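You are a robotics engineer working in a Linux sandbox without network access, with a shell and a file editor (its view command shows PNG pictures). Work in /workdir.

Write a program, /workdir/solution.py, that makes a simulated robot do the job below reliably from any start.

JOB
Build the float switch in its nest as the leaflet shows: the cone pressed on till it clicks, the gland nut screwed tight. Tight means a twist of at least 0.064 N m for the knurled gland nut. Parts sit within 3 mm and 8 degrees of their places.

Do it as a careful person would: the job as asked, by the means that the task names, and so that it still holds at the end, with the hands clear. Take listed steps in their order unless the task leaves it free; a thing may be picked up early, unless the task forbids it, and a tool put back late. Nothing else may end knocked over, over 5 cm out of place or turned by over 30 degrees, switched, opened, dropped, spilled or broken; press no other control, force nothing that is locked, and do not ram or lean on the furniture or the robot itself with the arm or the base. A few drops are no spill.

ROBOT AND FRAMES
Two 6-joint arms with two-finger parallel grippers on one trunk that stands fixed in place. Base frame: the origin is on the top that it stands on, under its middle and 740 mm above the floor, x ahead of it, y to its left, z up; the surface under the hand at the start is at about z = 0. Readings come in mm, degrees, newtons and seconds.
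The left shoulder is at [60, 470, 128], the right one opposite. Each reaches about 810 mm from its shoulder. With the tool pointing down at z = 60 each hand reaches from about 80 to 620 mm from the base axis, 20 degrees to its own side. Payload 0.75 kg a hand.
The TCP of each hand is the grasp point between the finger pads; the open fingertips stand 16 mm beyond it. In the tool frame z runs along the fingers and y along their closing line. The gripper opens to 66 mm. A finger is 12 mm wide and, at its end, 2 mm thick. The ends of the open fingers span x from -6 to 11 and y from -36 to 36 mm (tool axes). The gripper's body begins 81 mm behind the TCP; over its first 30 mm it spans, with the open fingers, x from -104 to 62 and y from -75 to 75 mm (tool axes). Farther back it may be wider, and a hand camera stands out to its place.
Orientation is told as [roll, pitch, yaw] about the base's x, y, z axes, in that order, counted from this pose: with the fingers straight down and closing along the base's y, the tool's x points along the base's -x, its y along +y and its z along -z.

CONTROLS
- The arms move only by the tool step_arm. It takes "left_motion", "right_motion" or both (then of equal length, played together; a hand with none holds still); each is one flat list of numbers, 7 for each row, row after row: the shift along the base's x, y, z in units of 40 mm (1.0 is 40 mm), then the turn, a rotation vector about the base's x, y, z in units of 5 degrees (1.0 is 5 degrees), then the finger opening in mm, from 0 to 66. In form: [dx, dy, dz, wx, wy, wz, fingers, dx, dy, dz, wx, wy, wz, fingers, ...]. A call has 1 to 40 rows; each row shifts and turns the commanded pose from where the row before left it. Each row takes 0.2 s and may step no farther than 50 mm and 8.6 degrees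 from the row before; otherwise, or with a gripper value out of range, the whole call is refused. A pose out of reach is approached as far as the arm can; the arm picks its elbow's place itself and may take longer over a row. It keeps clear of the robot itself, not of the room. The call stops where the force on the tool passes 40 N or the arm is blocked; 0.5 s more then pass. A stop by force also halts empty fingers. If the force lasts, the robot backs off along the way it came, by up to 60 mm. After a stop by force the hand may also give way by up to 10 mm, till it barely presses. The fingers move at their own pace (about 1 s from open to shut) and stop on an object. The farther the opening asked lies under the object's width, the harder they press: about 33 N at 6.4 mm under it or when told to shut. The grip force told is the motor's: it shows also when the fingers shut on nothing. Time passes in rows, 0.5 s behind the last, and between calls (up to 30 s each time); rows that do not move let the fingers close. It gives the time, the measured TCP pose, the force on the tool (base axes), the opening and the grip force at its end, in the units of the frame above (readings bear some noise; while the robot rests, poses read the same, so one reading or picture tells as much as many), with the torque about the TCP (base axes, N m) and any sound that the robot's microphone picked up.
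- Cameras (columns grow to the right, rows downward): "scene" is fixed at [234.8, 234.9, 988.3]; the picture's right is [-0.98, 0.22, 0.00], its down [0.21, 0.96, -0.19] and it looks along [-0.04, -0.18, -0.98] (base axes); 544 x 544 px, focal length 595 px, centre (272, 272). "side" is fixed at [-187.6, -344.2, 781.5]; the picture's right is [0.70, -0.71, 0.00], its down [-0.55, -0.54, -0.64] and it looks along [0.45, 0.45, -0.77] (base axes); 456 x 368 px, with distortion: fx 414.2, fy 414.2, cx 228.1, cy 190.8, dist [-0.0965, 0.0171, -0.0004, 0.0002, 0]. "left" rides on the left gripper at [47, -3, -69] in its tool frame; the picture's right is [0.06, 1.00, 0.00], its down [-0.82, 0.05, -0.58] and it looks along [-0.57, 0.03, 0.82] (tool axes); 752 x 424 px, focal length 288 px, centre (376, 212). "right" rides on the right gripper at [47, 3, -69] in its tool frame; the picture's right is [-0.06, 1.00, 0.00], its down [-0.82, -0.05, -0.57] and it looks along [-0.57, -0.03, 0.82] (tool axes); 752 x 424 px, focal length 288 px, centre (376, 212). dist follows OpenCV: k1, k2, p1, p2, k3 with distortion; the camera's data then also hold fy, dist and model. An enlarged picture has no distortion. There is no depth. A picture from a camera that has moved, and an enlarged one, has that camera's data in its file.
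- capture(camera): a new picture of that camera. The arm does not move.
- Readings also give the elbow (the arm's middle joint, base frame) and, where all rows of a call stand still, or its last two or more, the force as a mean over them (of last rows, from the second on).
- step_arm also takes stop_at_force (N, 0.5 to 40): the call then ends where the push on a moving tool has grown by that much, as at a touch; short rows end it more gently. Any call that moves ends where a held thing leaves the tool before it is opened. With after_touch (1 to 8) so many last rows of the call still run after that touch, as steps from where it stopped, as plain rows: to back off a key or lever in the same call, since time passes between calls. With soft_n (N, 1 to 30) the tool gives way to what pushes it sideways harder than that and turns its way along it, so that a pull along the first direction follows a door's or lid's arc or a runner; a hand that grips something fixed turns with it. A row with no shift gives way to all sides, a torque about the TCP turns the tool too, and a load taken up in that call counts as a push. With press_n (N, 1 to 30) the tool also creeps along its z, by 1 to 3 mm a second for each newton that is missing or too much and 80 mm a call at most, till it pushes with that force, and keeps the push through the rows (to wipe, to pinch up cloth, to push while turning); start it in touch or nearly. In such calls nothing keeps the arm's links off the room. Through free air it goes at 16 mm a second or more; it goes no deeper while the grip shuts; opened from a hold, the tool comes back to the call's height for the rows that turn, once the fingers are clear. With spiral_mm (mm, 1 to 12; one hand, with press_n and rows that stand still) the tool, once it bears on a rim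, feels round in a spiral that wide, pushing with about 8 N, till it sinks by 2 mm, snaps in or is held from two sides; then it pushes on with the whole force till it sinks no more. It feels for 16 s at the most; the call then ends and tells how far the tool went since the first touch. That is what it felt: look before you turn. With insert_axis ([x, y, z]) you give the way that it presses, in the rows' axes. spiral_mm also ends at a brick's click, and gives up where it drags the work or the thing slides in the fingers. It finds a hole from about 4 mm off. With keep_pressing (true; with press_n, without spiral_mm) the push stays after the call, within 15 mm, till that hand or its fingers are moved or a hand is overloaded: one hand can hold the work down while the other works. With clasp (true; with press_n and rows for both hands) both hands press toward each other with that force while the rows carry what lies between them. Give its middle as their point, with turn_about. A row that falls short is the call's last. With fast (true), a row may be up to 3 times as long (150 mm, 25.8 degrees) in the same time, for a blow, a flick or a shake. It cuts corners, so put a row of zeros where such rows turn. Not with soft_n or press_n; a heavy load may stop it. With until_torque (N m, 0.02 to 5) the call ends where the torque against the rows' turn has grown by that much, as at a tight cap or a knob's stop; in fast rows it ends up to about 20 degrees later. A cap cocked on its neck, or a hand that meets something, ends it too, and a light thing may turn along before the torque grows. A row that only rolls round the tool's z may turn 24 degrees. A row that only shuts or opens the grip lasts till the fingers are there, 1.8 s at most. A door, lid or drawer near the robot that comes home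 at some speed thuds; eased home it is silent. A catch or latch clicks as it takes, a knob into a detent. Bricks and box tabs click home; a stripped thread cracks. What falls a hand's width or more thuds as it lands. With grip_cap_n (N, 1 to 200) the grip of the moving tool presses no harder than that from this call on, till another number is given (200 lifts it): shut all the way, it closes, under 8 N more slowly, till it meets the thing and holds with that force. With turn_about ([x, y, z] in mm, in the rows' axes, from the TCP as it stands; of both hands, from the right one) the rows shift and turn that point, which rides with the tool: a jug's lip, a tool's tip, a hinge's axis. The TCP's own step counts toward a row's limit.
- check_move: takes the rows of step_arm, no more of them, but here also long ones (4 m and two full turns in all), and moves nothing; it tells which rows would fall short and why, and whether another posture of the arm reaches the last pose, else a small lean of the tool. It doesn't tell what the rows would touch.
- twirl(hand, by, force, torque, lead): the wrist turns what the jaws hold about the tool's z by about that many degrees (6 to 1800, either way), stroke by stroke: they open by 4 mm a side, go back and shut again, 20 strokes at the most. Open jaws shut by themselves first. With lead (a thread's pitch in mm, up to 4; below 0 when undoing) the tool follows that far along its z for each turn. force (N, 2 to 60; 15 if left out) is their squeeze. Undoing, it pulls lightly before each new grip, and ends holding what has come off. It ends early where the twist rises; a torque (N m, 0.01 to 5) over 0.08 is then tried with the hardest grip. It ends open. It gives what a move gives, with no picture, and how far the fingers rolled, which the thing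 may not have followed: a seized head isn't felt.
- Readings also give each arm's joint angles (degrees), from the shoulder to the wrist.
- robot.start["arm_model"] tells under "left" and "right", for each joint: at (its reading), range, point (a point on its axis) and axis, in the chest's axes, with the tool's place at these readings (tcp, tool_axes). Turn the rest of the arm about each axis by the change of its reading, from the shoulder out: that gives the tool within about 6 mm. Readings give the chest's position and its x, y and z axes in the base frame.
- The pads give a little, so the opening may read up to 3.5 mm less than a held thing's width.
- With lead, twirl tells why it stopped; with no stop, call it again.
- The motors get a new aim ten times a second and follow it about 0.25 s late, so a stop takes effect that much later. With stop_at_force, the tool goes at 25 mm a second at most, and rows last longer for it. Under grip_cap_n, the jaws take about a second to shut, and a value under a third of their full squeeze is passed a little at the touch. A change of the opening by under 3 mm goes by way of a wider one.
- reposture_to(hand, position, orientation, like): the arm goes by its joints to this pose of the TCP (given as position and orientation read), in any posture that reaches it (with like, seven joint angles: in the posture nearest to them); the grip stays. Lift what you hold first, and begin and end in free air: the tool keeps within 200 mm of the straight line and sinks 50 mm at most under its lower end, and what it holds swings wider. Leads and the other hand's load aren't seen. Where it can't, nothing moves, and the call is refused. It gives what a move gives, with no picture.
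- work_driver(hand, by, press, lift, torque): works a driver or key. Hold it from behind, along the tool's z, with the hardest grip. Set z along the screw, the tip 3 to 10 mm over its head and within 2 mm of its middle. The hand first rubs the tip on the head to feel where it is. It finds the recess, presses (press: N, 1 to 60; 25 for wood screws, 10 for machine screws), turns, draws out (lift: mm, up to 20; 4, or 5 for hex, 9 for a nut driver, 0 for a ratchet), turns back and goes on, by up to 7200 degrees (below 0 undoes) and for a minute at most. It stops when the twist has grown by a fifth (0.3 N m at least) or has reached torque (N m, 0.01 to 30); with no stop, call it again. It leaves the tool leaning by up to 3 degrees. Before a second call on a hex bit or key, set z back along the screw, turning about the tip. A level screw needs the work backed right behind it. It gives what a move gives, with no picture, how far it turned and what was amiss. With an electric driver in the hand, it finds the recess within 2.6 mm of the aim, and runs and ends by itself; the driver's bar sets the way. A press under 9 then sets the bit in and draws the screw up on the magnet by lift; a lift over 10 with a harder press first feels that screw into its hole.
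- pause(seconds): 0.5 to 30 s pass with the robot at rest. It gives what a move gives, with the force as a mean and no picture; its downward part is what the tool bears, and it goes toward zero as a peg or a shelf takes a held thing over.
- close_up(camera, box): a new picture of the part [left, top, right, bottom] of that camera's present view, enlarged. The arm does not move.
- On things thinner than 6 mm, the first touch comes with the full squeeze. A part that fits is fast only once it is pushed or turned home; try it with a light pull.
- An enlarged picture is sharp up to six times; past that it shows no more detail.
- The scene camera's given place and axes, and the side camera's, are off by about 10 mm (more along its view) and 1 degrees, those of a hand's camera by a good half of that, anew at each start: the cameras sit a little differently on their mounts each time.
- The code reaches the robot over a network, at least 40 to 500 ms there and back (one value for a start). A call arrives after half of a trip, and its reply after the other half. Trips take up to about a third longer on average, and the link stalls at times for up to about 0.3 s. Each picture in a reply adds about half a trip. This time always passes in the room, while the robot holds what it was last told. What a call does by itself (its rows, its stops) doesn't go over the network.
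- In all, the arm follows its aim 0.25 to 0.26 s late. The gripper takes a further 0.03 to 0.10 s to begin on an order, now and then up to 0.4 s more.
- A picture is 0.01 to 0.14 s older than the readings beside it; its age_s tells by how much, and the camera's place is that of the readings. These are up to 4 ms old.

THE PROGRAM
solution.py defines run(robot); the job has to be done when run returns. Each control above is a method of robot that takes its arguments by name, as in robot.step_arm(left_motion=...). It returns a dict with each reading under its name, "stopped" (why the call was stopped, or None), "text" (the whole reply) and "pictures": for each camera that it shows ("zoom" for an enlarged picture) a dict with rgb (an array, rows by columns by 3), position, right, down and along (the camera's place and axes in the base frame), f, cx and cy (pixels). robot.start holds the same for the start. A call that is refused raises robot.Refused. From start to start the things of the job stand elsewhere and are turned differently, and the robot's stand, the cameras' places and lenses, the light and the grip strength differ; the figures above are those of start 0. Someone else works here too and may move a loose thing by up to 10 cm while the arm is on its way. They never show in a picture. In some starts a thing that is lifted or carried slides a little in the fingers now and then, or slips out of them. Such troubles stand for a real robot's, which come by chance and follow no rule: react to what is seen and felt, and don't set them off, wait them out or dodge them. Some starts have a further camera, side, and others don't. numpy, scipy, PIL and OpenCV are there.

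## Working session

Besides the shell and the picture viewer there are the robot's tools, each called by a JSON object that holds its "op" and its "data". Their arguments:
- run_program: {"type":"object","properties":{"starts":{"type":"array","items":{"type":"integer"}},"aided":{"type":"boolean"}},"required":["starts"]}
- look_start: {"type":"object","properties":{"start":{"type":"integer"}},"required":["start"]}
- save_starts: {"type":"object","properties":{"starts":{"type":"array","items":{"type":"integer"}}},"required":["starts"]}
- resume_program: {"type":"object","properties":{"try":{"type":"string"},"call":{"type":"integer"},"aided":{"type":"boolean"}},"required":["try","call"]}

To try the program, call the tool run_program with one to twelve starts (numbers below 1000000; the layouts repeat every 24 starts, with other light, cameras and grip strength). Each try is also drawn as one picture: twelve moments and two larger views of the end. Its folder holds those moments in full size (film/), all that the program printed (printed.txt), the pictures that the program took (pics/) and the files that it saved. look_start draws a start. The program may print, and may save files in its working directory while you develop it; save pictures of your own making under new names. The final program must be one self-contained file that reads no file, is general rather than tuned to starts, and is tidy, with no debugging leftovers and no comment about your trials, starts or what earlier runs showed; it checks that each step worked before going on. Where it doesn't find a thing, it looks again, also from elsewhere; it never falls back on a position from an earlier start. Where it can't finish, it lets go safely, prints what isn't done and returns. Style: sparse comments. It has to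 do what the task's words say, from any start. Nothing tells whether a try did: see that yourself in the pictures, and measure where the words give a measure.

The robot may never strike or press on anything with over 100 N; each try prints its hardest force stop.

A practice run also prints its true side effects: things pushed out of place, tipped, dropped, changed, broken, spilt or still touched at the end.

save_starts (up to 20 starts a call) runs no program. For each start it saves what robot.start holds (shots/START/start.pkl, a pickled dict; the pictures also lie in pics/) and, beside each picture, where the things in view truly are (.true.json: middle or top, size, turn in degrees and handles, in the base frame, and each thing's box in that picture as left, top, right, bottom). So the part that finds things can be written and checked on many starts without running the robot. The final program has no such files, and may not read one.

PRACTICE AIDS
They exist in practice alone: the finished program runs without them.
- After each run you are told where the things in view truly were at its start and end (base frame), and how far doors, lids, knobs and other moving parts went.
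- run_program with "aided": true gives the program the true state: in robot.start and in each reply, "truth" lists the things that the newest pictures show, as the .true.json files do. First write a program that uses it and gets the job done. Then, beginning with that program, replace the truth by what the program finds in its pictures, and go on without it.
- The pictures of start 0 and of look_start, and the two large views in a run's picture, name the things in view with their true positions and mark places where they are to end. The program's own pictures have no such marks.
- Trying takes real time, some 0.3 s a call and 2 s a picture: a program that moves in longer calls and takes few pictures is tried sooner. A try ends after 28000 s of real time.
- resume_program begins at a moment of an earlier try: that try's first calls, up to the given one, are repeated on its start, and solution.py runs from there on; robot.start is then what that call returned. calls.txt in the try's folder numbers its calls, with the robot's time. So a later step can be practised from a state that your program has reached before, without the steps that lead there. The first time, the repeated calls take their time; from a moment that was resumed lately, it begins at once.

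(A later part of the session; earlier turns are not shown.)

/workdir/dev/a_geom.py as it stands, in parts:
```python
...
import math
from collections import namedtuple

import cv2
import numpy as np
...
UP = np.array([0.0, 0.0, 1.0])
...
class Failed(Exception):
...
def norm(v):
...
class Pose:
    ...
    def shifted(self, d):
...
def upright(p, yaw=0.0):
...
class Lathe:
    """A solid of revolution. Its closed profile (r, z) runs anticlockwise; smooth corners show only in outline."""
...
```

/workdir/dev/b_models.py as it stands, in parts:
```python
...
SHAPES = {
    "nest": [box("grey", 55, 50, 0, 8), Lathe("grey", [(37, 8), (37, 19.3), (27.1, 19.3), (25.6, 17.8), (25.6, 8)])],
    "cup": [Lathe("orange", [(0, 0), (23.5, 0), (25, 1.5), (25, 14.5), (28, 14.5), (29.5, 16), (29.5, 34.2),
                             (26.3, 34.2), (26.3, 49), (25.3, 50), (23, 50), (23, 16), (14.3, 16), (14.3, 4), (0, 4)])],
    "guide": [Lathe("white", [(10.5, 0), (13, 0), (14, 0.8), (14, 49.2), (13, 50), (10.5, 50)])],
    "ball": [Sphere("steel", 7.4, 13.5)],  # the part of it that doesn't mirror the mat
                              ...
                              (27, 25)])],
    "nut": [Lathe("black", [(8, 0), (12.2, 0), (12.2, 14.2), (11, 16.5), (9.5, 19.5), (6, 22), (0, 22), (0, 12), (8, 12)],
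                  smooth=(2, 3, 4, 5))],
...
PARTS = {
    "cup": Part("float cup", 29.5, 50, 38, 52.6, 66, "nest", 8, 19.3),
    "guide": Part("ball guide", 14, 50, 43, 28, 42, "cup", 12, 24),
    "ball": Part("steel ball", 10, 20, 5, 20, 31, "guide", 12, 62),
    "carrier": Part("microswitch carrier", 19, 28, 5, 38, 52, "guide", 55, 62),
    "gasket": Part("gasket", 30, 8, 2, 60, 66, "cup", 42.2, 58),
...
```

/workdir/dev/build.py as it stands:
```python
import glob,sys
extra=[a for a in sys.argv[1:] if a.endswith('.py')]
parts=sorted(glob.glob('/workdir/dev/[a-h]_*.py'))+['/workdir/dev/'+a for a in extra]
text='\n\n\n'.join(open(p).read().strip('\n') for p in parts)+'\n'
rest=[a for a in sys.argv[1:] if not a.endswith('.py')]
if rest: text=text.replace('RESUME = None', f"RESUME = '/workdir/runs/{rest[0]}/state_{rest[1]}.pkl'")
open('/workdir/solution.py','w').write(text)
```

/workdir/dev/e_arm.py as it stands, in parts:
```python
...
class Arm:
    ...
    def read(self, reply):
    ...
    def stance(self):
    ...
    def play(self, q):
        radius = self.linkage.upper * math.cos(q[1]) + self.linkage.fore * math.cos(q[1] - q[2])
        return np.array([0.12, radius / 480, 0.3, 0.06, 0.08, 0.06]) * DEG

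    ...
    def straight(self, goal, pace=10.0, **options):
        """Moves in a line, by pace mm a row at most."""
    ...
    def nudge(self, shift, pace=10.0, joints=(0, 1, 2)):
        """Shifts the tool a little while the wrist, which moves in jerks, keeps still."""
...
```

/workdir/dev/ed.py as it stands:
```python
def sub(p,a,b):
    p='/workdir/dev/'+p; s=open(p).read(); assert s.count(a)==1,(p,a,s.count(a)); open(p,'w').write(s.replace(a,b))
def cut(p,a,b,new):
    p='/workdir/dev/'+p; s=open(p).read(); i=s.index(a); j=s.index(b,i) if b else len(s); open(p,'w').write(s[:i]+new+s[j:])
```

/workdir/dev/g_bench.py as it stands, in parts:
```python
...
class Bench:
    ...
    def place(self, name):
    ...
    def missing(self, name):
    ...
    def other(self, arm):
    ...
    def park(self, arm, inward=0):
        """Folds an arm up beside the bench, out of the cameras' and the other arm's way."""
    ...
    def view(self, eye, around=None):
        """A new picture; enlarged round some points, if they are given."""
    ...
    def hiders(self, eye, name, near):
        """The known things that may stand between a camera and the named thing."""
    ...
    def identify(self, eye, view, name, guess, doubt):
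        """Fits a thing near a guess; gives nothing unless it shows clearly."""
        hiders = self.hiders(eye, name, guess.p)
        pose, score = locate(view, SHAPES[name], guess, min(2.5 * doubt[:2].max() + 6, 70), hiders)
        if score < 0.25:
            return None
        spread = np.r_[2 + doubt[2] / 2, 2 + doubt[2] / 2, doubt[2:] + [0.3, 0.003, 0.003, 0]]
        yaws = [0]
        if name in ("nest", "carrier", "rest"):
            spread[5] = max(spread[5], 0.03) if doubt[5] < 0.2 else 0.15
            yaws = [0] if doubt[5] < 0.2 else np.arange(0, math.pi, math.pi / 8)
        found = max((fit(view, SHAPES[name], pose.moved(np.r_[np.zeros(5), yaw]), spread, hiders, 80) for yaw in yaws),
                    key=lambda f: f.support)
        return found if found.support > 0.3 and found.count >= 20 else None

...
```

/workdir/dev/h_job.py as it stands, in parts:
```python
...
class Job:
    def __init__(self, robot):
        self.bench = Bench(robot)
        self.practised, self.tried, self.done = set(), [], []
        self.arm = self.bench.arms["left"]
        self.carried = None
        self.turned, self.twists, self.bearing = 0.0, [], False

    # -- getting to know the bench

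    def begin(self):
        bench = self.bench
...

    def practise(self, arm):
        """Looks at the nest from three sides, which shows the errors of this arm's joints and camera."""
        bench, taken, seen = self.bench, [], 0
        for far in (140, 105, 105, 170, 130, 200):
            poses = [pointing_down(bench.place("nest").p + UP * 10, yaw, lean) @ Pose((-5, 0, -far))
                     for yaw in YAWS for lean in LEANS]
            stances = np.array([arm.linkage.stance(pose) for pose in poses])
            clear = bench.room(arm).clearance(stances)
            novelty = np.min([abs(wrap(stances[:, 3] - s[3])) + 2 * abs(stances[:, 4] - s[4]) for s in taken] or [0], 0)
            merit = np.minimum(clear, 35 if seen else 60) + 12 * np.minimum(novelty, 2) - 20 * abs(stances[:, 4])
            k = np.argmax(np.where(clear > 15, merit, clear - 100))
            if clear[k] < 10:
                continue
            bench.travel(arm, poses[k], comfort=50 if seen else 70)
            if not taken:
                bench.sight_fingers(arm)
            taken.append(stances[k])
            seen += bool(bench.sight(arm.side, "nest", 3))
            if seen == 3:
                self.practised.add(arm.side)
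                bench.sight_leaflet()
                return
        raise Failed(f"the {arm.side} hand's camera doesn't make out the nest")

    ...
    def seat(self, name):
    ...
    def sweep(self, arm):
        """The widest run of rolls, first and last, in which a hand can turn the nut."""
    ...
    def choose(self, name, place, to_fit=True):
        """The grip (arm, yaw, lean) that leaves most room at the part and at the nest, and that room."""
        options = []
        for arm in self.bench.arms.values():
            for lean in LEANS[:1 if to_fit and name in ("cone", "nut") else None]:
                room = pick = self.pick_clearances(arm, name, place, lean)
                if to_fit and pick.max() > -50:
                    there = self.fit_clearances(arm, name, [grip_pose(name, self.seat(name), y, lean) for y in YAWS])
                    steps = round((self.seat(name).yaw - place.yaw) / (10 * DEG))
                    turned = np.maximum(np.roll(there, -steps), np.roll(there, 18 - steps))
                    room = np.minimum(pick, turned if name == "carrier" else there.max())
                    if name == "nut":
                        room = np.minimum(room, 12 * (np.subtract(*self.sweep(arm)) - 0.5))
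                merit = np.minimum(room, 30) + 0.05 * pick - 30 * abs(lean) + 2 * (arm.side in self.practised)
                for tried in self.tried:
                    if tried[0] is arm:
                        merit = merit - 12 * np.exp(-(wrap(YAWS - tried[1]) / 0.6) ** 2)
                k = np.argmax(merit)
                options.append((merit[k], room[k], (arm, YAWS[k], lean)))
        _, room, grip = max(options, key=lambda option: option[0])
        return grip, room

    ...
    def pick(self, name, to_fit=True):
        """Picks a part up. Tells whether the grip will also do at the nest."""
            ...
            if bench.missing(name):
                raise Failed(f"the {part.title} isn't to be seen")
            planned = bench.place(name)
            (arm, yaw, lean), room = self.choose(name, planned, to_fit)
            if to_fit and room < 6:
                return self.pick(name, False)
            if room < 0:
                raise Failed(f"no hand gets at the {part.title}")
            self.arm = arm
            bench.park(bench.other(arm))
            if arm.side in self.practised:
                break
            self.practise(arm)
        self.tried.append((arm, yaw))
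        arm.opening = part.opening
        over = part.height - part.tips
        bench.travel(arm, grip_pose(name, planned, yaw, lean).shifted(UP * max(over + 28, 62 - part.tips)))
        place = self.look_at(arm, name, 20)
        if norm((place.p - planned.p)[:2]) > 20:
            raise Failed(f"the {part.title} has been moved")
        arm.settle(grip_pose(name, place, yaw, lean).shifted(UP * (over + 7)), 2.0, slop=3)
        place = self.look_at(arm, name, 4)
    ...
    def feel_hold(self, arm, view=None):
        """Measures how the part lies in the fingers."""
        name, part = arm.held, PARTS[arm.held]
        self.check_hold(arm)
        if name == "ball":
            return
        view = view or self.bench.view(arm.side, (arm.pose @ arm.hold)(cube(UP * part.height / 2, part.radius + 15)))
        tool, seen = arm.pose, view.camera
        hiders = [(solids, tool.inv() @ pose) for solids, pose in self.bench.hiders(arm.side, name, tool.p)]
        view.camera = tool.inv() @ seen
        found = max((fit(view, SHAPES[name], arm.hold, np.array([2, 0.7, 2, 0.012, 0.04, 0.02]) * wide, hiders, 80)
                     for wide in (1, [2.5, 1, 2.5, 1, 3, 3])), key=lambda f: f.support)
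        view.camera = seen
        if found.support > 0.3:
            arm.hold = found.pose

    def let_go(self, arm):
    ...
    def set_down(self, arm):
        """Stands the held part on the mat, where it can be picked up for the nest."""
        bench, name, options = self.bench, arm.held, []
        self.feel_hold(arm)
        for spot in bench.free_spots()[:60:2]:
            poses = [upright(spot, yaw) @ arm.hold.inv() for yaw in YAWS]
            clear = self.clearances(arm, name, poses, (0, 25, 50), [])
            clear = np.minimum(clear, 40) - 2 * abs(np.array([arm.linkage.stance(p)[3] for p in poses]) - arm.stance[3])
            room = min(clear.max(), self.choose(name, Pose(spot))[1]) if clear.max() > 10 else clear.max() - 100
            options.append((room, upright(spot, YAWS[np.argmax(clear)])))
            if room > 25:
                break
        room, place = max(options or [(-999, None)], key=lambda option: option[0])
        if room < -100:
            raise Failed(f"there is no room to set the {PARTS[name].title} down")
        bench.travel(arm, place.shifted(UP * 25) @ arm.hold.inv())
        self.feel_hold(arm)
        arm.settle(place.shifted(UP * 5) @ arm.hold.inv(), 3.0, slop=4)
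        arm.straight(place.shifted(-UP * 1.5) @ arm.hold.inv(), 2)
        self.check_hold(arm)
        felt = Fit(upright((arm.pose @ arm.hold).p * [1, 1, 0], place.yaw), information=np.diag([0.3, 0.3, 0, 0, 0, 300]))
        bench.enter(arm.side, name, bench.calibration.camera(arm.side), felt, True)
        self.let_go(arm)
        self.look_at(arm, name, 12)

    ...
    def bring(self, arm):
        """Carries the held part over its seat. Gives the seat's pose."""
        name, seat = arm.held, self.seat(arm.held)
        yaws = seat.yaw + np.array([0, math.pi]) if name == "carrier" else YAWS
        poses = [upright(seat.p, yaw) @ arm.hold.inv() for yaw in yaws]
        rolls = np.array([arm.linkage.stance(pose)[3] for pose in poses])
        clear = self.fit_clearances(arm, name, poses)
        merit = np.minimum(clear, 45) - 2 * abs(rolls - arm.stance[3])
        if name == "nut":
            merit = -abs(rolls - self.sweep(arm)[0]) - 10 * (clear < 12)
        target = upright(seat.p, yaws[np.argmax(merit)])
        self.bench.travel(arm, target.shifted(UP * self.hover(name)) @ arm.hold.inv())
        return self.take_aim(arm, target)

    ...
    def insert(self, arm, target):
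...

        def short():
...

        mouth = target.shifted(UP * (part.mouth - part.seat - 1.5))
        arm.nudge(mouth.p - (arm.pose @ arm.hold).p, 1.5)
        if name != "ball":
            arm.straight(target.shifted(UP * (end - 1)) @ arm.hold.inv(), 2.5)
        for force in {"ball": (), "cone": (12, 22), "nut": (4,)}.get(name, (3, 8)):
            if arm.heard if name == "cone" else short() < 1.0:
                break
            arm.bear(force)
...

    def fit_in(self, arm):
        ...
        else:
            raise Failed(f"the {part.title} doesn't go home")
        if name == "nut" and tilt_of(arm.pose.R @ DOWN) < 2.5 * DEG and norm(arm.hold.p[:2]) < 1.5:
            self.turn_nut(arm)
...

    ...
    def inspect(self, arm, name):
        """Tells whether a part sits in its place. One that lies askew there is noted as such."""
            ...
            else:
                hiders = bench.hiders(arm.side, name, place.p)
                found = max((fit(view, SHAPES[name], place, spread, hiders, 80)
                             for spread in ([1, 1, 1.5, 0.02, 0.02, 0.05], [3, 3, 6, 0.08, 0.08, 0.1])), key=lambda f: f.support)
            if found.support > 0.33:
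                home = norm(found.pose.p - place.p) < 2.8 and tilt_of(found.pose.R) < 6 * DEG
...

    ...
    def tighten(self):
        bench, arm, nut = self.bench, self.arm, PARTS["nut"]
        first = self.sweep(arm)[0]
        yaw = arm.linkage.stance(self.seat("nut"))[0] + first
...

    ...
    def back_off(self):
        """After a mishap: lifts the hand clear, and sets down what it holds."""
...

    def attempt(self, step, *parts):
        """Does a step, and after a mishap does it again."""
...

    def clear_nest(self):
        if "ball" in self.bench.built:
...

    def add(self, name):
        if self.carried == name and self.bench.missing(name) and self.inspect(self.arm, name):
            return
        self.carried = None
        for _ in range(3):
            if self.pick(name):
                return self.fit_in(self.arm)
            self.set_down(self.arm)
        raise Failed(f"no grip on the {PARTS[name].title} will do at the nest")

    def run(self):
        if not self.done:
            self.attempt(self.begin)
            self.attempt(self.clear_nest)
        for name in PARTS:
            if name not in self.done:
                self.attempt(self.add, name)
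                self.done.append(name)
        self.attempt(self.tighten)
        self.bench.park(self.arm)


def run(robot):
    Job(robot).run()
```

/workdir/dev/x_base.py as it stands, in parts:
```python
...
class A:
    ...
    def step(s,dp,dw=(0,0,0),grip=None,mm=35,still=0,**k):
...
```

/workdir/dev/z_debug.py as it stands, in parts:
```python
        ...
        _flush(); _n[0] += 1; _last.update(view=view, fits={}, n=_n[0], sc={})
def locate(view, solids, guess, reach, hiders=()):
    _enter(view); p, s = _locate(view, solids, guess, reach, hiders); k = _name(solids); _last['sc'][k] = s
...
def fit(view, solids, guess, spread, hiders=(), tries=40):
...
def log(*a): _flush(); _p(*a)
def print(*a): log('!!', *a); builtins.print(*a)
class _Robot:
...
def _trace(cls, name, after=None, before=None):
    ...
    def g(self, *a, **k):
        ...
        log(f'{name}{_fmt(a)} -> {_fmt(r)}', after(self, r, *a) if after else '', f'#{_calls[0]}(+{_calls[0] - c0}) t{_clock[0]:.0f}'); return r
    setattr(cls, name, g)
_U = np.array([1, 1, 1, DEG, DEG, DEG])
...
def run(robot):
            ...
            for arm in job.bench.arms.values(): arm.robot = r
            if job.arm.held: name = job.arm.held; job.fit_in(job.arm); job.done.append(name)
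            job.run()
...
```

View /workdir/pics/a.png

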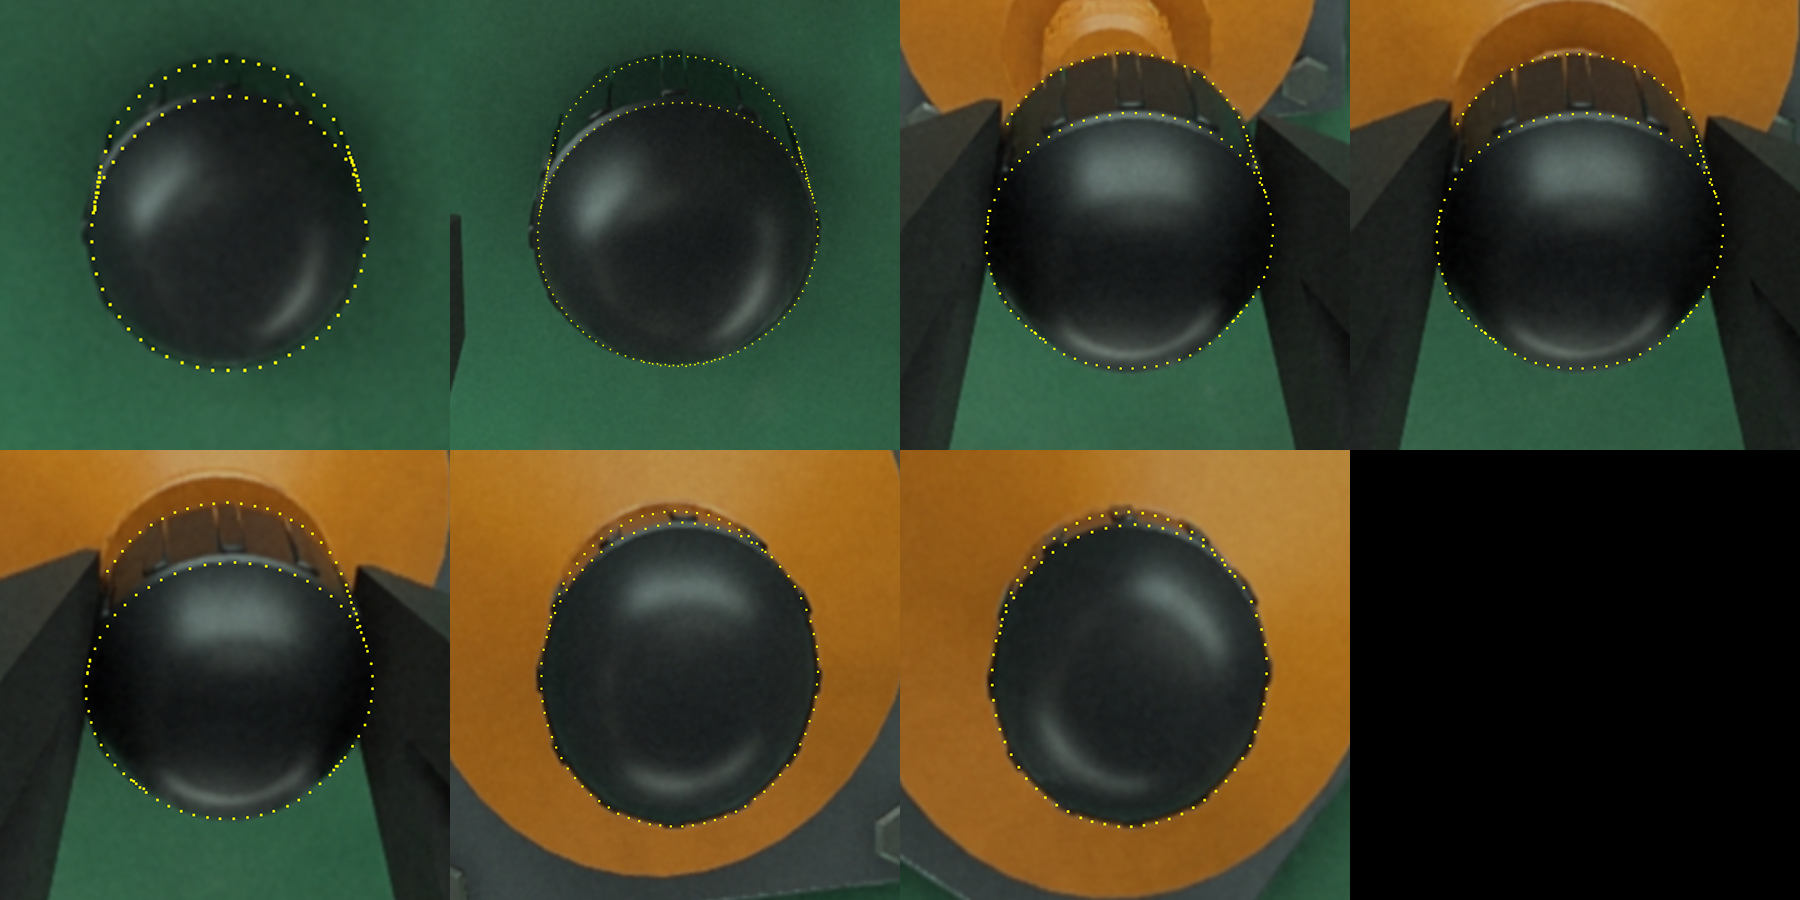

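```bash
cd /workdir && python3 - <<'E'
exec(open('/workdir/dev/ed.py').read())
cut('b_models.py','    "nut": [Lathe','    "rest"','''    "nut": [Lathe("black", [(8, 0), (12.4, 0), (12.4, 13.5), (10.5, 17.1), (7.5, 19.4), (3.8, 20.6), (0, 21), (0, 12),
                            (8, 12)], smooth=(3, 4, 5))],
''')
sub('g_bench.py','return found if found.support > 0.3 and found.count >= 20 else None','return found if found.support * score > 0.15 and found.count >= 20 else None')
sub('e_arm.py','[0.12, radius / 480, 0.3, 0.06, 0.08, 0.06]','[0.11, radius / 440, 0.35, 0.1, 0.15, 0.1]')
sub('c_fit.py','def locate(view','''def refit(view, solids, guess, narrow, wide, hiders):
    """Fits a shape close to the guess, unless it clearly fits better farther off."""
    near, far = (fit(view, solids, guess, spread, hiders, 80) for spread in (narrow, wide))
    if far.support < 0.4:
        far = max(far, fit(view, solids, guess, 2 * np.array(wide), hiders, 200), key=lambda f: f.support)
    return far if far.support > near.support + 0.1 else near


def locate(view''')
cut('h_job.py','        found = max((fit(view, SHAPES[name], arm.hold','        view.camera = seen','''        found = refit(view, SHAPES[name], arm.hold, [1.5, 0.7, 1.5, 0.008, 0.012, 0.02], [5, 1, 5, 0.015, 0.12, 0.06], hiders)
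''')
cut('h_job.py','                hiders = bench.hiders(arm.side, name, place.p)\n','            if found.support > 0.33','''                found = refit(view, SHAPES[name], place, [1, 1, 1.2, 0.01, 0.01, 0.05], [3, 3, 6, 0.08, 0.08, 0.1],
                              bench.hiders(arm.side, name, place.p))
''')
cut('h_job.py','        mouth = target.shifted(UP * (part.mouth - part.seat - 1.5))','        if name != "ball":\n            arm.straight(target','''        mouth = target.shifted(UP * (part.mouth - part.seat - 1.5))
        for _ in range(1 if name == "ball" else 4):
            arm.nudge(mouth.p - (arm.pose @ arm.hold).p, 1.5)
            miss = mouth.p - (arm.pose @ arm.hold).p
            if norm(miss[:2]) < 1.0 and miss[2] > -0.8:
                break
''')
cut('h_job.py','        if name == "nut" and tilt_of','        self.let_go(arm)\n        if not self.inspect','')
cut('h_job.py','        if name == "nut":\n            merit = -abs(rolls','        target = upright(seat.p, yaws','')
cut('h_job.py','                    if name == "nut":\n                        room = np.minimum(room, 12','                merit = np.minimum(room, 30)','')
cut('h_job.py','            self.arm = arm\n            bench.park(bench.other(arm))','        self.tried.append','''            if self.take(arm):
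                break
''')
sub('h_job.py','    def practise(self, arm):','''    def take(self, arm):
        """Gives the bench to one arm. Tells whether that arm knew its way already."""
        self.arm, known = arm, arm.side in self.practised
        self.bench.park(self.bench.other(arm))
        if not known:
            self.practise(arm)
        return known

    def practise(self, arm):''')
sub('h_job.py','''        bench, arm, nut = self.bench, self.arm, PARTS["nut"]
''','''        bench, nut = self.bench, PARTS["nut"]
        arm = max(bench.arms.values(), key=lambda a: np.subtract(*self.sweep(a)) * (1.6 if a is self.arm else 1))
        self.take(arm)
''')
cut('h_job.py','    def attempt(self','    def clear_nest','''    def attempt(self, step):
        """Does a step, and after a mishap does it again."""
        self.tried = []
        for again in range(5):
            try:
                if again:
                    self.back_off()
                return step()
            except Failed as mishap:
                print(f"Mishap: {mishap}. Trying again.")
        self.back_off()
        step()

''')
cut('h_job.py','    def add(self, name):',None,'''    def add(self, name):
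        if not (self.carried == name and self.bench.missing(name) and self.inspect(self.arm, name)):
            self.carried = None
            if not self.pick(name):
                self.set_down(self.arm)
                self.pick(name)
            self.fit_in(self.arm)
        self.done.append(name)

    def run(self):
        while self.steps:
            try:
                self.attempt(self.steps[0][1])
            except (Failed, self.bench.robot.Refused) as mishap:
                print(f"Giving up: {mishap}. Not done: {', '.join(title for title, _ in self.steps)}.")
                break
            self.steps.pop(0)
        for withdraw in (self.back_off, partial(self.bench.park, self.arm)):
            try:
                withdraw()
            except (Failed, self.bench.robot.Refused) as mishap:
                print(f"The hand isn't clear: {mishap}.")


def run(robot):
    Job(robot).run()
''')
sub('h_job.py','''        self.turned, self.twists, self.bearing = 0.0, [], False
''','''        self.turned, self.twists, self.bearing = 0.0, [], False
        self.steps = [("finding the parts", self.begin), ("clearing the nest", self.clear_nest),
                      *((f"fitting the {part.title}", partial(self.add, name)) for name, part in PARTS.items()),
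                      ("tightening the gland nut", self.tighten)]
''')
sub('a_geom.py','from collections import namedtuple\n','from collections import namedtuple\nfrom functools import partial\n')
sub('z_debug.py',"job.fit_in(job.arm); job.done.append(name)","job.fit_in(job.arm); job.done.append(name); job.steps.pop(0)")
sub('z_debug.py',"    setattr(cls, name, g)","    g.__name__ = name; setattr(cls, name, g)")
E
sed -n '/def pick(self/,/def look_at/p' dev/h_job.py; python3 dev/build.py z_debug.py; python3 -m pyflakes solution.py 2>&1 | head
```

```text
    def pick(self, name, to_fit=True):
        """Picks a part up. Tells whether the grip will also do at the nest."""
        bench, part = self.bench, PARTS[name]
        while True:
            if bench.missing(name):
                bench.survey([name])
            if bench.missing(name):
                raise Failed(f"the {part.title} isn't to be seen")
            planned = bench.place(name)
            (arm, yaw, lean), room = self.choose(name, planned, to_fit)
            if to_fit and room < 6:
                return self.pick(name, False)
            if room < 0:
                raise Failed(f"no hand gets at the {part.title}")
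            if self.take(arm):
                break
        self.tried.append((arm, yaw))
        arm.opening = part.opening
        over = part.height - part.tips
        bench.travel(arm, grip_pose(name, planned, yaw, lean).shifted(UP * max(over + 28, 62 - part.tips)))
        place = self.look_at(arm, name, 20)
        if norm((place.p - planned.p)[:2]) > 20:
            raise Failed(f"the {part.title} has been moved")
        arm.settle(grip_pose(name, place, yaw, lean).shifted(UP * (over + 7)), 2.0, slop=3)
        place = self.look_at(arm, name, 4)
        goal = grip_pose(name, place, yaw, lean)
        arm.settle(goal.shifted(UP * (over + 4)), 1.2, slop=6)
        arm.straight(goal.shifted(UP), 6)
        arm.settle(goal, 0.9)
        arm.set_fingers(0)
        hold = arm.pose.inv() @ upright(place.p, place.yaw)
        arm.held, arm.hold = name, hold.shifted([0, -hold(UP * part.tips)[1], 0])
        bench.loose.pop(name, None)
        bench.built.pop(name, None)
        self.check_hold(arm)
        arm.straight(arm.pose.shifted(UP * 25), 8)
        self.check_hold(arm)
        return to_fit

    def look_at(self, arm, name, margin):
python3.13: No module named pyflakes
```

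```bash
cd /workdir && python3 - <<'E'
exec(open('/workdir/dev/ed.py').read())
sub('h_job.py','''        merit = np.minimum(clear, 45) - 2 * abs(rolls - arm.stance[3])
''','''        if clear.max() < 2:
            raise Failed(f"this grip on the {PARTS[name].title} won't do at the nest")
        merit = np.minimum(clear, 45) - 2 * abs(rolls - arm.stance[3]) - 100 * (clear < 2)
''')
E
python3 dev/build.py z_debug.py; cat > dev/lg.sh <<'E'
#!/bin/bash
# lg.sh RUN : condensed log
cut -c1-200 /workdir/runs/$1/log.txt | grep -v "^settle\|^landmark\|^   \[\|^travel\|^set_fingers\|^bear\|twist\|^add\|^turn_nut\|^line_up\|^fit_in(.*None\|^pick.*True\|^inspect.*True\|^== (left\|^== (right"
E
chmod +x dev/lg.sh
```

```text
(no output)
```

{"op": "run_program", "data": {"starts": [4,11,20,15]}}

```text
start 4: the program ran to its end; ended at 708 s after 373 calls; force stops 0; side effects: none; picture: runs/025_start4/film.png
truly, at the start (base frame, mm): float cup middle [147.0, -329.0, 25.0], turned -4.0 degrees; ball guide middle [-40.0, 188.0, 25.0], turned 178.0 degrees; steel ball middle [89.0, 22.0, 18.0], turned 57.0 degrees; microswitch carrier middle [60.0, -242.0, 13.0], turned 101.0 degrees; float gasket middle [256.0, 31.0, 4.0], turned -117.0 degrees; float cone middle [226.0, -90.0, 30.0], turned 5.0 degrees; knurled gland nut middle [137.0, 278.0, 11.0], turned -170.0 degrees; ball rest middle [150.0, -220.0, 6.0], turned 90.0 degrees
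truly, at the end (base frame, mm): float cup middle [100.0, 20.0, 33.0], turned -67.0 degrees; ball guide middle [100.0, 19.0, 36.0], turned 160.0 degrees; steel ball middle [101.0, 19.0, 21.0], turned 54.0 degrees; microswitch carrier middle [100.0, 19.0, 66.0], turned 83.0 degrees; float gasket middle [100.0, 20.0, 46.0], turned 173.0 degrees; float cone middle [100.0, 20.0, 80.0], turned 13.0 degrees; knurled gland nut middle [100.0, 20.0, 111.0], turned -161.0 degrees; ball rest middle [150.0, -220.0, 6.0], turned 90.0 degrees

start 11: the program ran to its end; ended at 557 s after 355 calls; force stops 0; side effects: none; picture: runs/025_start11/film.png
truly, at the start (base frame, mm): float cup middle [348.0, 21.0, 25.0], turned 24.0 degrees; ball guide middle [169.0, -9.0, 25.0], turned -45.0 degrees; steel ball middle [88.0, -29.0, 10.0], turned -59.0 degrees; microswitch carrier middle [2.0, -116.0, 13.0], turned 162.0 degrees; float gasket middle [496.0, 106.0, 4.0], turned 88.0 degrees; float cone middle [355.0, 176.0, 30.0], turned 42.0 degrees; knurled gland nut middle [509.0, 265.0, 11.0], turned 173.0 degrees; leaflet middle [191.0, 276.0, 133.0], turned 39.0 degrees; ball rest middle [92.0, -120.0, 6.0], turned 45.0 degrees
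truly, at the end (base frame, mm): float cup middle [226.0, 84.0, 33.0], turned 27.0 degrees; ball guide middle [226.0, 84.0, 36.0], turned -42.0 degrees; steel ball middle [227.0, 84.0, 21.0], turned -95.0 degrees; microswitch carrier middle [226.0, 84.0, 66.0], turned -138.0 degrees; float gasket middle [226.0, 84.0, 46.0], turned 9.0 degrees; float cone middle [226.0, 84.0, 80.0], turned 13.0 degrees; knurled gland nut middle [226.0, 84.0, 111.0], turned 130.0 degrees; leaflet middle [191.0, 276.0, 133.0], turned 39.0 degrees

start 20: the program ran to its end; ended at 618 s after 378 calls; force stops 0; side effects: none; picture: runs/025_start20/film.png
truly, at the start (base frame, mm): float cup middle [400.0, 392.0, 25.0], turned -139.0 degrees; ball guide middle [208.0, 226.0, 25.0], turned -116.0 degrees; steel ball middle [384.0, 135.0, 10.0], turned 48.0 degrees; microswitch carrier middle [380.0, 200.0, 13.0], turned 28.0 degrees; float gasket middle [58.0, 108.0, 4.0], turned -97.0 degrees; float cone middle [-107.0, -45.0, 30.0], turned 77.0 degrees; knurled gland nut middle [126.0, 34.0, 11.0], turned -170.0 degrees; leaflet middle [293.0, -134.0, 133.0], turned -143.0 degrees; ball rest middle [332.0, 332.0, 6.0], turned -135.0 degrees
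truly, at the end (base frame, mm): float cup middle [198.0, 127.0, 33.0], turned 143.0 degrees; ball guide middle [199.0, 128.0, 36.0], turned -145.0 degrees; steel ball middle [199.0, 127.0, 21.0], turned 9.0 degrees; microswitch carrier middle [199.0, 128.0, 66.0], turned -148.0 degrees; float gasket middle [199.0, 128.0, 46.0], turned -95.0 degrees; float cone middle [198.0, 127.0, 80.0], turned 105.0 degrees; knurled gland nut middle [198.0, 127.0, 111.0], turned 178.0 degrees; ball rest middle [332.0, 332.0, 6.0], turned -135.0 degrees; leaflet middle [292.0, -134.0, 133.0], turned -143.0 degrees
Mishap: there is no room to set the cone down. Trying again.
Mishap: there is no room to set the cone down. Trying again.

start 15: the program ran to its end; ended at 585 s after 360 calls; force stops 0; side effects: none; picture: runs/025_start15/film.png
truly, at the start (base frame, mm): float cup middle [85.0, -72.0, 25.0], turned 126.0 degrees; ball guide middle [-29.0, -82.0, 25.0], turned -73.0 degrees; steel ball middle [133.0, -219.0, 10.0], turned 127.0 degrees; microswitch carrier middle [233.0, 54.0, 13.0], turned 109.0 degrees; float gasket middle [362.0, 219.0, 4.0], turned 34.0 degrees; float cone middle [227.0, 221.0, 30.0], turned -110.0 degrees; knurled gland nut middle [178.0, 112.0, 11.0], turned -160.0 degrees; ball rest middle [21.0, -191.0, 6.0], turned 45.0 degrees; leaflet middle [-72.0, 202.0, 133.0], turned 49.0 degrees
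truly, at the end (base frame, mm): float cup middle [155.0, 14.0, 33.0], turned 28.0 degrees; ball guide middle [155.0, 14.0, 36.0], turned -164.0 degrees; steel ball middle [155.0, 14.0, 21.0], turned 60.0 degrees; microswitch carrier middle [155.0, 14.0, 66.0], turned -40.0 degrees; float gasket middle [156.0, 14.0, 46.0], turned 16.0 degrees; float cone middle [155.0, 14.0, 80.0], turned 156.0 degrees; knurled gland nut middle [155.0, 14.0, 116.0], turned -77.0 degrees; leaflet middle [-72.0, 202.0, 133.0], turned 49.0 degrees
```

```bash
cd /workdir; for s in 4 11 20 15; do echo "=== $s"; grep -m3 "\] nest" runs/025_start$s/log.txt | cut -c1-120;  grep "\] carrier" runs/025_start$s/log.txt | cut -c1-120 | tail -2; done; dev/lg.sh 025_start15; sed -n '/^== (nut)/,$p' runs/025_start15/log.txt | cut -c1-200 | grep -v "^landmark\|^travel"
```

```text
=== 4
   [4] nest sup 0.62 n 483 loc 0.74 at [ 97.11  15.5  -14.17] tilt [-1.07 -0.37] yaw 90
   [13] nest sup 0.81 n 262 loc 0.89 at [116.49  28.98  -3.35] tilt [-2.22 -2.42] yaw 90
   [14] nest sup 0.80 n 486 loc 0.92 at [95.95 16.55 -0.06] tilt [-1.26 -0.2 ] yaw 89
   [48] carrier sup 0.66 n 176 loc 0.00 at [ 1.39  0.04 21.08] tilt [-0.12 -0.91] yaw 119
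   [50] carrier sup 0.79 n 212 loc 0.00 at [99.31 17.14 55.21] tilt [ 0.37 -0.16] yaw 95
=== 11
   [4] nest sup 0.63 n 548 loc 0.57 at [223.01  89.23  -9.54] tilt [-0.09  0.53] yaw 46
   [14] nest sup 0.76 n 289 loc 0.91 at [226.94 102.89  -1.46] tilt [-1.34 -2.34] yaw 44
   [15] nest sup 0.79 n 506 loc 0.96 at [221.99  87.21   0.65] tilt [-1.34 -0.02] yaw 45
   [44] carrier sup 0.68 n 147 loc 0.00 at [-0.86  0.13 20.76] tilt [12.38 -0.17] yaw 79
   [46] carrier sup 0.85 n 211 loc 0.00 at [225.72  83.52  55.28] tilt [0.46 0.49] yaw 49
=== 20
   [4] nest sup 0.80 n 560 loc 0.57 at [195.   131.22   0.01] tilt [ 0.16 -0.74] yaw 46
   [21] nest sup 0.79 n 267 loc 0.90 at [201.56 120.12   1.08] tilt [-1.42  0.05] yaw 44
   [22] nest sup 0.84 n 463 loc 0.96 at [193.65 128.64   0.42] tilt [-0.04  1.05] yaw 46
   [47] carrier sup 0.63 n 190 loc 0.00 at [ 1.46 -0.11 19.94] tilt [-0.27  0.09] yaw -97
   [49] carrier sup 0.79 n 192 loc 0.00 at [197.54 128.    55.28] tilt [0.05 0.02] yaw 52
=== 15
   [4] nest sup 0.70 n 523 loc 0.56 at [151.31  14.29 -13.33] tilt [-0.41  0.7 ] yaw 45
   [14] nest sup 0.80 n 259 loc 0.93 at [164.08  11.79  -1.93] tilt [-1.51  0.35] yaw 44
   [15] nest sup 0.80 n 493 loc 0.91 at [153.26  16.18  -0.14] tilt [-0.97  0.47] yaw 45
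   [42] carrier sup 0.64 n 191 loc 0.00 at [-0.21  0.1  19.98] tilt [-0.03 -0.6 ] yaw -79
   [44] carrier sup 0.93 n 178 loc 0.00 at [154.36  18.03  54.43] tilt [0.22 0.04] yaw 35
survey((nest, cup, guide, ball, carrier, gasket, cone, nut)) -> None {'nest': [154.0, 15.0, 0.0], 'cone': [225.0, 222.0, 0.0], 'cup': [84.0, -71.0, 0.0], 'carrier': [231.0, 55.0, 0.0], 'guide': [-30.0
== (cup) #14 t10
choose(cup, [ 84.05 -71.17   0.  ], True) -> ((right, 0.00, 0.00), 33.39)  #14(+0) t10
practise(right) -> None  #21(+7) t33
choose(cup, [ 83.87 -71.23   0.  ], True) -> ((right, 0.00, 0.00), 33.25)  #21(+0) t33
insert(right, [154.12  15.24   7.96]) -> True gap 51.1 F [1.3 4.3 6.5] foot [153.58  14.7    8.76] tilt [ 0.12 -0.05] #49(+5) t77
== (guide) #53 t84
choose(guide, [-29.81 -82.13   0.  ], True) -> ((right, 4.01, 0.21), 27.06)  #53(+0) t84
insert(right, [153.05  15.05  12.2 ]) -> True gap 26.7 F [-1.2  0.9  4.2] foot [153.95  14.81  11.78] tilt [ 0.12 -0.09] #84(+6) t133
== (ball) #88 t140
choose(ball, [ 133.41 -217.61    0.  ], True) -> ((right, 0.52, 0.00), 71.15)  #88(+0) t140
insert(right, [154.65  14.82  11.99]) -> False gap 18.3 F [ 0.9 -1.4  2.5] foot [154.35  17.2   63.41] tilt [-0.21 -0.33] #109(+1) t175
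insert(right, [154.49  14.66  12.06]) -> True gap 18.3 F [ -2.3 -15.   -3. ] foot [154.15  15.88  61.5 ] tilt [-0.24  0.03] #116(+1) t183
== (carrier) #120 t189
choose(carrier, [231.12  55.89   0.  ], True) -> ((right, 3.67, 0.00), 23.75)  #120(+0) t189
insert(right, [154.14  16.32  55.11]) -> True gap 36.6 F [ 2.4 15.3  0.6] foot [154.44  16.05  53.68] tilt [0.11 0.36] #143(+4) t227
== (gasket) #147 t233
choose(gasket, [358.44 223.06   0.  ], True) -> ((left, 0.52, 0.42), 26.45)  #147(+0) t233
practise(left) -> None  #156(+8) t266
choose(gasket, [357.91 223.4    0.  ], True) -> ((left, 0.52, 0.42), 26.49)  #156(+0) t266
insert(left, [155.47  18.39  42.8 ]) -> True gap 58.6 F [-0.3 -1.7  1.2] foot [156.15  19.06  43.38] tilt [0.55 5.78] #184(+6) t308
== (cone) #188 t317
choose(cone, [224.62 223.18   0.  ], True) -> ((left, 2.62, 0.00), 14.42)  #188(+0) t317
   >> 214 ['heard: snap']
insert(left, [154.72  16.14  50.67]) -> True gap 13.9 F [ 2.4 -6.  14.7] foot [154.56  16.51  53.1 ] tilt [ 0.01 -0.34] #215(+3) t359
== (nut) #220 t376
choose(nut, [175.61 113.96   0.  ], True) -> ((left, 3.84, 0.00), 14.41)  #220(+0) t376
insert(left, [154.36  16.55 101.04]) -> False gap 23.6 F [ 1.3 -4.4 19.6] foot [154.3   16.15 111.21] tilt [-0.14  0.13] #244(+6) t414
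insert(left, [154.13  16.28 101.51]) -> True gap 23.6 F [1.2 1.7 5.6] foot [154.14  16.52 111.12] tilt [-0.08  0.13] #261(+8) t434
== () #266 t449
   >> 296 ['stopped in row 12 (left hand): the torque grew by the amount asked; the commanded pose is now the measured one']
tighten() -> None  #358(+92) t576
back_off() -> None  #359(+1) t578
== (nut) #220 t376
choose(nut, [175.61 113.96   0.  ], True) -> ((left, 3.84, 0.00), 14.41)  #220(+0) t376
   [63] nut sup 0.34 n 95 loc 0.79 at [176.18 113.53   1.1 ] tilt [-0.05 -0.13] yaw 0
settle([176.11 113.58  46.03], 2.00) -> None miss [ 0.62 -1.13 -0.15] [0.05 0.06 0.03] #223(+1) t388
   [64] nut sup 0.31 n 178 loc 0.74 at [175.43 113.33   0.62] tilt [-0.2  -0.24] yaw 0
settle([175.46 113.36  42.55], 1.20) -> None miss [ 0.39  1.03 -0.73] [-0.24 -0.08  0.02] #225(+1) t389
settle([175.46 113.36  20.55], 0.90) -> None miss [-0.14  0.17  1.17] [-0.33 -0.11 -0.05] #227(+1) t392
set_fingers(0) -> None gap 23.6 F [-1.1  5.   2. ] z 19.5 #228(+1) t394
pick(nut) -> True gap 23.6 offsets [ 0.74  0.61  0.87 -1.16  0.43  2.49] #229(+9) t395
== (left) #229 t395
   [65] nut sup 0.50 n 129 loc 0.00 at [ 0.7   0.08 16.67] tilt [ 0.38 -0.44] yaw 40
   [65] cone sup 0.76 n 170 loc 0.00 at [154.99  15.94  51.82] tilt [-0.06  0.06] yaw 50
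settle([154.26  15.56 147.58], 1.50, [ 0.7   0.08 16.67], 4) -> None miss [0.24 1.24 1.28] [-0.01 -0.06 -0.25] #231(+0) t399
settle([154.26  15.56 130.38], 1.00, [ 0.7   0.08 16.67], 2) -> None miss [-0.75  0.08 -0.27] [-0.01 -0.03  0.09] #234(+3) t404
   [66] nut sup 0.40 n 128 loc 0.00 at [ 0.73  0.08 16.53] tilt [ 0.5  -0.51] yaw 40
   [66] cone sup 0.79 n 153 loc 0.00 at [154.3   16.45  52.08] tilt [0.06 0.1 ] yaw 50
settle([153.64  16.05 130.36], 0.45, [ 0.73  0.08 16.53], 2.50) -> None miss [ 0.33 -0.18  2.01] [-0.17 -0.05  0.28] #238(+3) t408
line_up(left, [154.94  16.   100.91]) -> [154.36  16.55 101.04] gap 23.6 F [1.  0.  4.3] foot [154.04  16.72 111.84] tilt [ 0.05 -0.17] #238(+7) t408
   [67] nut sup 0.38 n 115 loc 0.00 at [ 0.68  0.12 14.22] tilt [ 0.99 -0.62] yaw 40
insert(left, [154.36  16.55 101.04]) -> False gap 23.6 F [ 1.3 -4.4 19.6] foot [154.3   16.15 111.21] tilt [-0.14  0.13] #244(+6) t414
   [68] nut sup 0.38 n 132 loc 0.00 at [ 0.76  0.07 14.1 ] tilt [ 0.82 -0.73] yaw 40
   [68] cone sup 0.63 n 153 loc 0.00 at [154.46  16.54  52.55] tilt [0.04 0.08] yaw 50
settle([153.72  16.04 145.36], 1.50, [ 0.76  0.07 14.1 ], 4) -> None miss [ 0.36 -0.65  3.49] [-0.68 -0.17  0.02] #247(+1) t418
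settle([153.72  16.04 128.16], 1.00, [ 0.76  0.07 14.1 ], 2) -> None miss [ 0.12 -0.16  0.8 ] [-0.02 -0.09 -0.23] #252(+5) t424
   [69] nut sup 0.38 n 133 loc 0.00 at [ 0.65  0.16 14.17] tilt [ 1.08 -1.23] yaw 40
   [69] cone sup 0.75 n 152 loc 0.00 at [154.15  16.23  53.02] tilt [-0.02  0.05] yaw 50
settle([153.38  15.71 128.43], 0.45, [ 0.71  0.09 14.13], 2.50) -> None miss [-0.16 -0.26  1.32] [ 0.04 -0.08 -0.16] #253(+0) t424
line_up(left, [154.5   16.61 101.28]) -> [154.13  16.28 101.51] gap 23.6 F [  2.7 -13.8   0.3] foot [154.29  16.53 112.99] tilt [0.08 0.04] #253(+7) t424
bear(4) -> True z 122.4 F [ 2.1 -6.4 19.2] Mz 0.02 q6 69 lag [-0.17 -1.83  1.04  0.26 -1.22 -0.12] #259(+1) t432
bear(0) -> True z 122.4 F [1.2 1.7 5.6] Mz -0.03 q6 69 lag [-0.17 -0.38  0.37  0.31 -1.19 -0.02] #260(+1) t434
   [70] nut sup 0.40 n 119 loc 0.00 at [ 0.74  0.07 10.82] tilt [ 1.25 -1.23] yaw 40
insert(left, [154.13  16.28 101.51]) -> True gap 23.6 F [1.2 1.7 5.6] foot [154.14  16.52 111.12] tilt [-0.08  0.13] #261(+8) t434
set_fingers(28.90) -> None gap 28.5 F [-0.9  3.8 -2.5] z 122.3 #262(+1) t436
   [71] cone sup 0.94 n 112 loc 0.00 at [154.74  17.28  51.82] tilt [ 0.   -0.03] yaw 50
   [72] nut sup 0.72 n 93 loc 0.00 at [155.04  18.23 110.85] tilt [-0.66 -3.26] yaw 50
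inspect(left, nut) -> True  #266(+3) t449
fit_in(left) -> None  #266(+37) t449
add(nut) -> None  #266(+46) t449
== () #266 t449
   [73] cone sup 0.71 n 150 loc 0.00 at [154.96  17.09  52.01] tilt [0.03 0.06] yaw 50
settle([154.99  17.15 147.56], 1.20) -> None miss [0.32 0.22 0.27] [-0.02 -0.13 -0.03] #270(+2) t455
settle([154.99  17.15 129.56], 1.00) -> None miss [-0.59 -0.76  1.24] [-0.27  0.13  0.2 ] #276(+6) t462
set_fingers(0) -> None gap 23.6 F [-2.   4.   2.9] z 127.7 #277(+1) t463
bear(14) -> True z 126.5 F [ 1.3 -6.5 18.2] Mz 0.01 q6 -157 lag [ 0.39 -1.86  0.7  -0.48 -0.75  0.52] #278(+1) t465
bear(14, 5.41) -> True z 120.9 F [-0.2  3.2  9.8] Mz 0.03 q6 152 lag [ 0.27 -1.35  0.41 -0.21 -1.1   0.63] #279(+1) t470
bear(0) -> True z 123.7 F [-2.3  5.5 -5.4] Mz -0.01 q6 153 lag [ 0.27  1.02 -0.57 -0.2  -1.32  0.23] #280(+1) t472
turn_nut(left) -> False  #280(+3) t472
set_fingers(34.40) -> None gap 34.7 F [-1.1 -0.9 -1.8] z 124.2 #281(+1) t473
bear(0, -5.41) -> True z 124.4 F [ 1.1  0.6 -3.4] Mz -0.02 q6 -157 lag [ 0.24  1.03 -0.42 -0.47 -0.87  0.18] #282(+1) t477
settle([154.99  17.15 128.27], 1.00) -> None miss [ 0.3  -0.56 -0.45] [-0.28  0.13 -0.09] #284(+2) t479
set_fingers(0) -> None gap 23.6 F [-0.9  3.2  3. ] z 127.8 #285(+1) t481
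bear(14) -> True z 126.2 F [ 1.7 -9.5 19.5] Mz 0.02 q6 -158 lag [ 0.34 -2.05  0.45 -0.55 -0.5   0.36] #286(+1) t482
bear(14, 5.41) -> True z 121.4 F [-1.4  5.1 11. ] Mz 0.06 q6 152 lag [ 0.34 -1.5   0.36 -0.04 -1.04  0.73] #287(+1) t487
bear(0) -> True z 123.2 F [-1.3  5.4 -5.6] Mz 0.0 q6 152 lag [ 0.33  1.14 -0.39 -0.15 -1.42  0.44] #288(+1) t489
turn_nut(left) -> False  #288(+3) t489
set_fingers(34.40) -> None gap 34.7 F [ 0.5 -0.6 -2.3] z 123.6 #289(+1) t490
bear(0, -5.41) -> True z 123.6 F [ 1.1 -3.7 -1.7] Mz 0.03 q6 -157 lag [ 0.33  1.04 -0.46 -0.38 -0.79  0.17] #290(+1) t494
settle([154.99  17.15 126.98], 1.00) -> None miss [-0.4  -0.46  1.73] [-0.59  0.09  0.  ] #293(+3) t498
set_fingers(0) -> None gap 23.9 F [-2.4  8.8  0.1] z 124.1 #294(+1) t499
bear(14) -> True z 122.4 F [ 0.9 -2.2 15.5] Mz 0.03 q6 -157 lag [ 0.43 -1.91  0.52 -0.67 -0.63  0.45] #295(+1) t501
   >> 296 ['stopped in row 12 (left hand): the torque grew by the amount asked; the commanded pose is now the measured one']
bear(14, 5.41) -> False z 118.7 F [ 0.2 -8.6  4.3] Mz -0.05 q6 41 lag [-0.06 -1.72  0.09  0.52  0.08  1.  ] #296(+1) t504
bear(20) -> True z 118.4 F [  2.  -11.7  12.1] Mz 0.01 q6 40 lag [ 0.06 -2.39  0.38  0.72  0.33  2.26] #297(+1) t505
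     twist 0.01 lag6 2.31
     twist 0.04 lag6 2.43
     twist 0.04 lag6 2.30
     twist 0.06 lag6 2.23
     twist 0.06 lag6 2.01
     twist 0.07 lag6 1.88
     twist 0.07 lag6 2.12
     twist 0.02 lag6 1.73
     twist 0.12 lag6 1.82
     twist 0.09 lag6 1.87
     twist 0.1 lag6 1.89
     twist 0.14 lag6 1.53
     twist 0.12 lag6 1.27
     twist 0.12 lag6 1.63
     twist 0.07 lag6 1.06
     twist 0.06 lag6 1.18
     twist 0.1 lag6 1.15
     twist 0.09 lag6 1.00
     twist 0.12 lag6 1.31
     twist 0.08 lag6 1.33
     twist 0.1 lag6 1.47
     twist 0.08 lag6 1.35
     twist 0.08 lag6 1.31
     twist 0.07 lag6 1.18
     twist 0.12 lag6 1.49
     twist 0.13 lag6 1.07
     twist 0.14 lag6 1.39
     twist 0.14 lag6 1.55
     twist 0.12 lag6 1.43
     twist 0.09 lag6 1.56
     twist 0.08 lag6 1.36
     twist 0.09 lag6 1.88
     twist 0.1 lag6 1.68
bear(0) -> True z 129.5 F [ 1.  -0.9 -5.2] Mz 0.03 q6 156 lag [-1.15  3.62  5.29  2.67 -6.9   1.26] #331(+1) t539
turn_nut(left) -> False  #331(+37) t539
set_fingers(34.40) -> None gap 34.7 F [ 1.1 -1.2 -4.3] z 131.7 #332(+1) t540
bear(0, -5.44) -> True z 149.4 F [-1.7  5.6 -1. ] Mz -0.02 q6 -157 lag [-0.04  2.46  7.35  0.65 -9.02  1.95] #333(+1) t544
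settle([154.99  17.15 125.67], 1.00) -> None miss [-0.   -0.06  0.94] [ 0.08 -0.14 -0.12] #336(+3) t548
set_fingers(0) -> None gap 23.9 F [  2.4 -14.3   0.3] z 124.6 #337(+1) t549
bear(20) -> True z 119.0 F [ 1.6 -5.3 18.7] Mz 0.01 q6 -158 lag [-0.36 -0.59  7.12  0.58 -8.19  2.07] #338(+1) t552
     twist 0.07 lag6 2.55
     twist 0.06 lag6 2.56
     twist 0.06 lag6 2.60
     twist 0.06 lag6 2.81
     twist 0.1 lag6 2.83
     twist 0.1 lag6 3.15
     twist 0.11 lag6 3.42
     twist 0.08 lag6 3.59
     twist 0.1 lag6 3.72
     twist 0.09 lag6 3.86
     twist 0.14 lag6 4.23
     twist 0.13 lag6 4.09
     twist 0.17 lag6 4.35
     twist 0.22 lag6 4.68
     twist 0.28 lag6 4.74
bear(0) -> True z 121.2 F [-0.9  7.6  0.6] Mz -0.02 q6 -107 lag [ 0.81  2.37  5.52 -2.37 -7.85  3.9 ] #354(+1) t568
turn_nut(left) -> True  #354(+17) t568
set_fingers(34.40) -> None gap 34.7 F [ 0.5  3.5 -3.5] z 121.7 #355(+1) t569
   [74] cone sup 0.91 n 121 loc 0.00 at [155.3   16.23  51.89] tilt [-0.01  0.01] yaw 50
   [75] nut sup 0.75 n 89 loc 0.00 at [155.21  17.   107.28] tilt [ 1.22 -2.5 ] yaw 50
inspect(left, nut) -> True  #358(+2) t576
tighten() -> None  #358(+92) t576
set_fingers(42.70) -> None gap 42.8 F [-0.4  4.9 -0.1] z 184.9 #359(+1) t578
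back_off() -> None  #359(+1) t578
```

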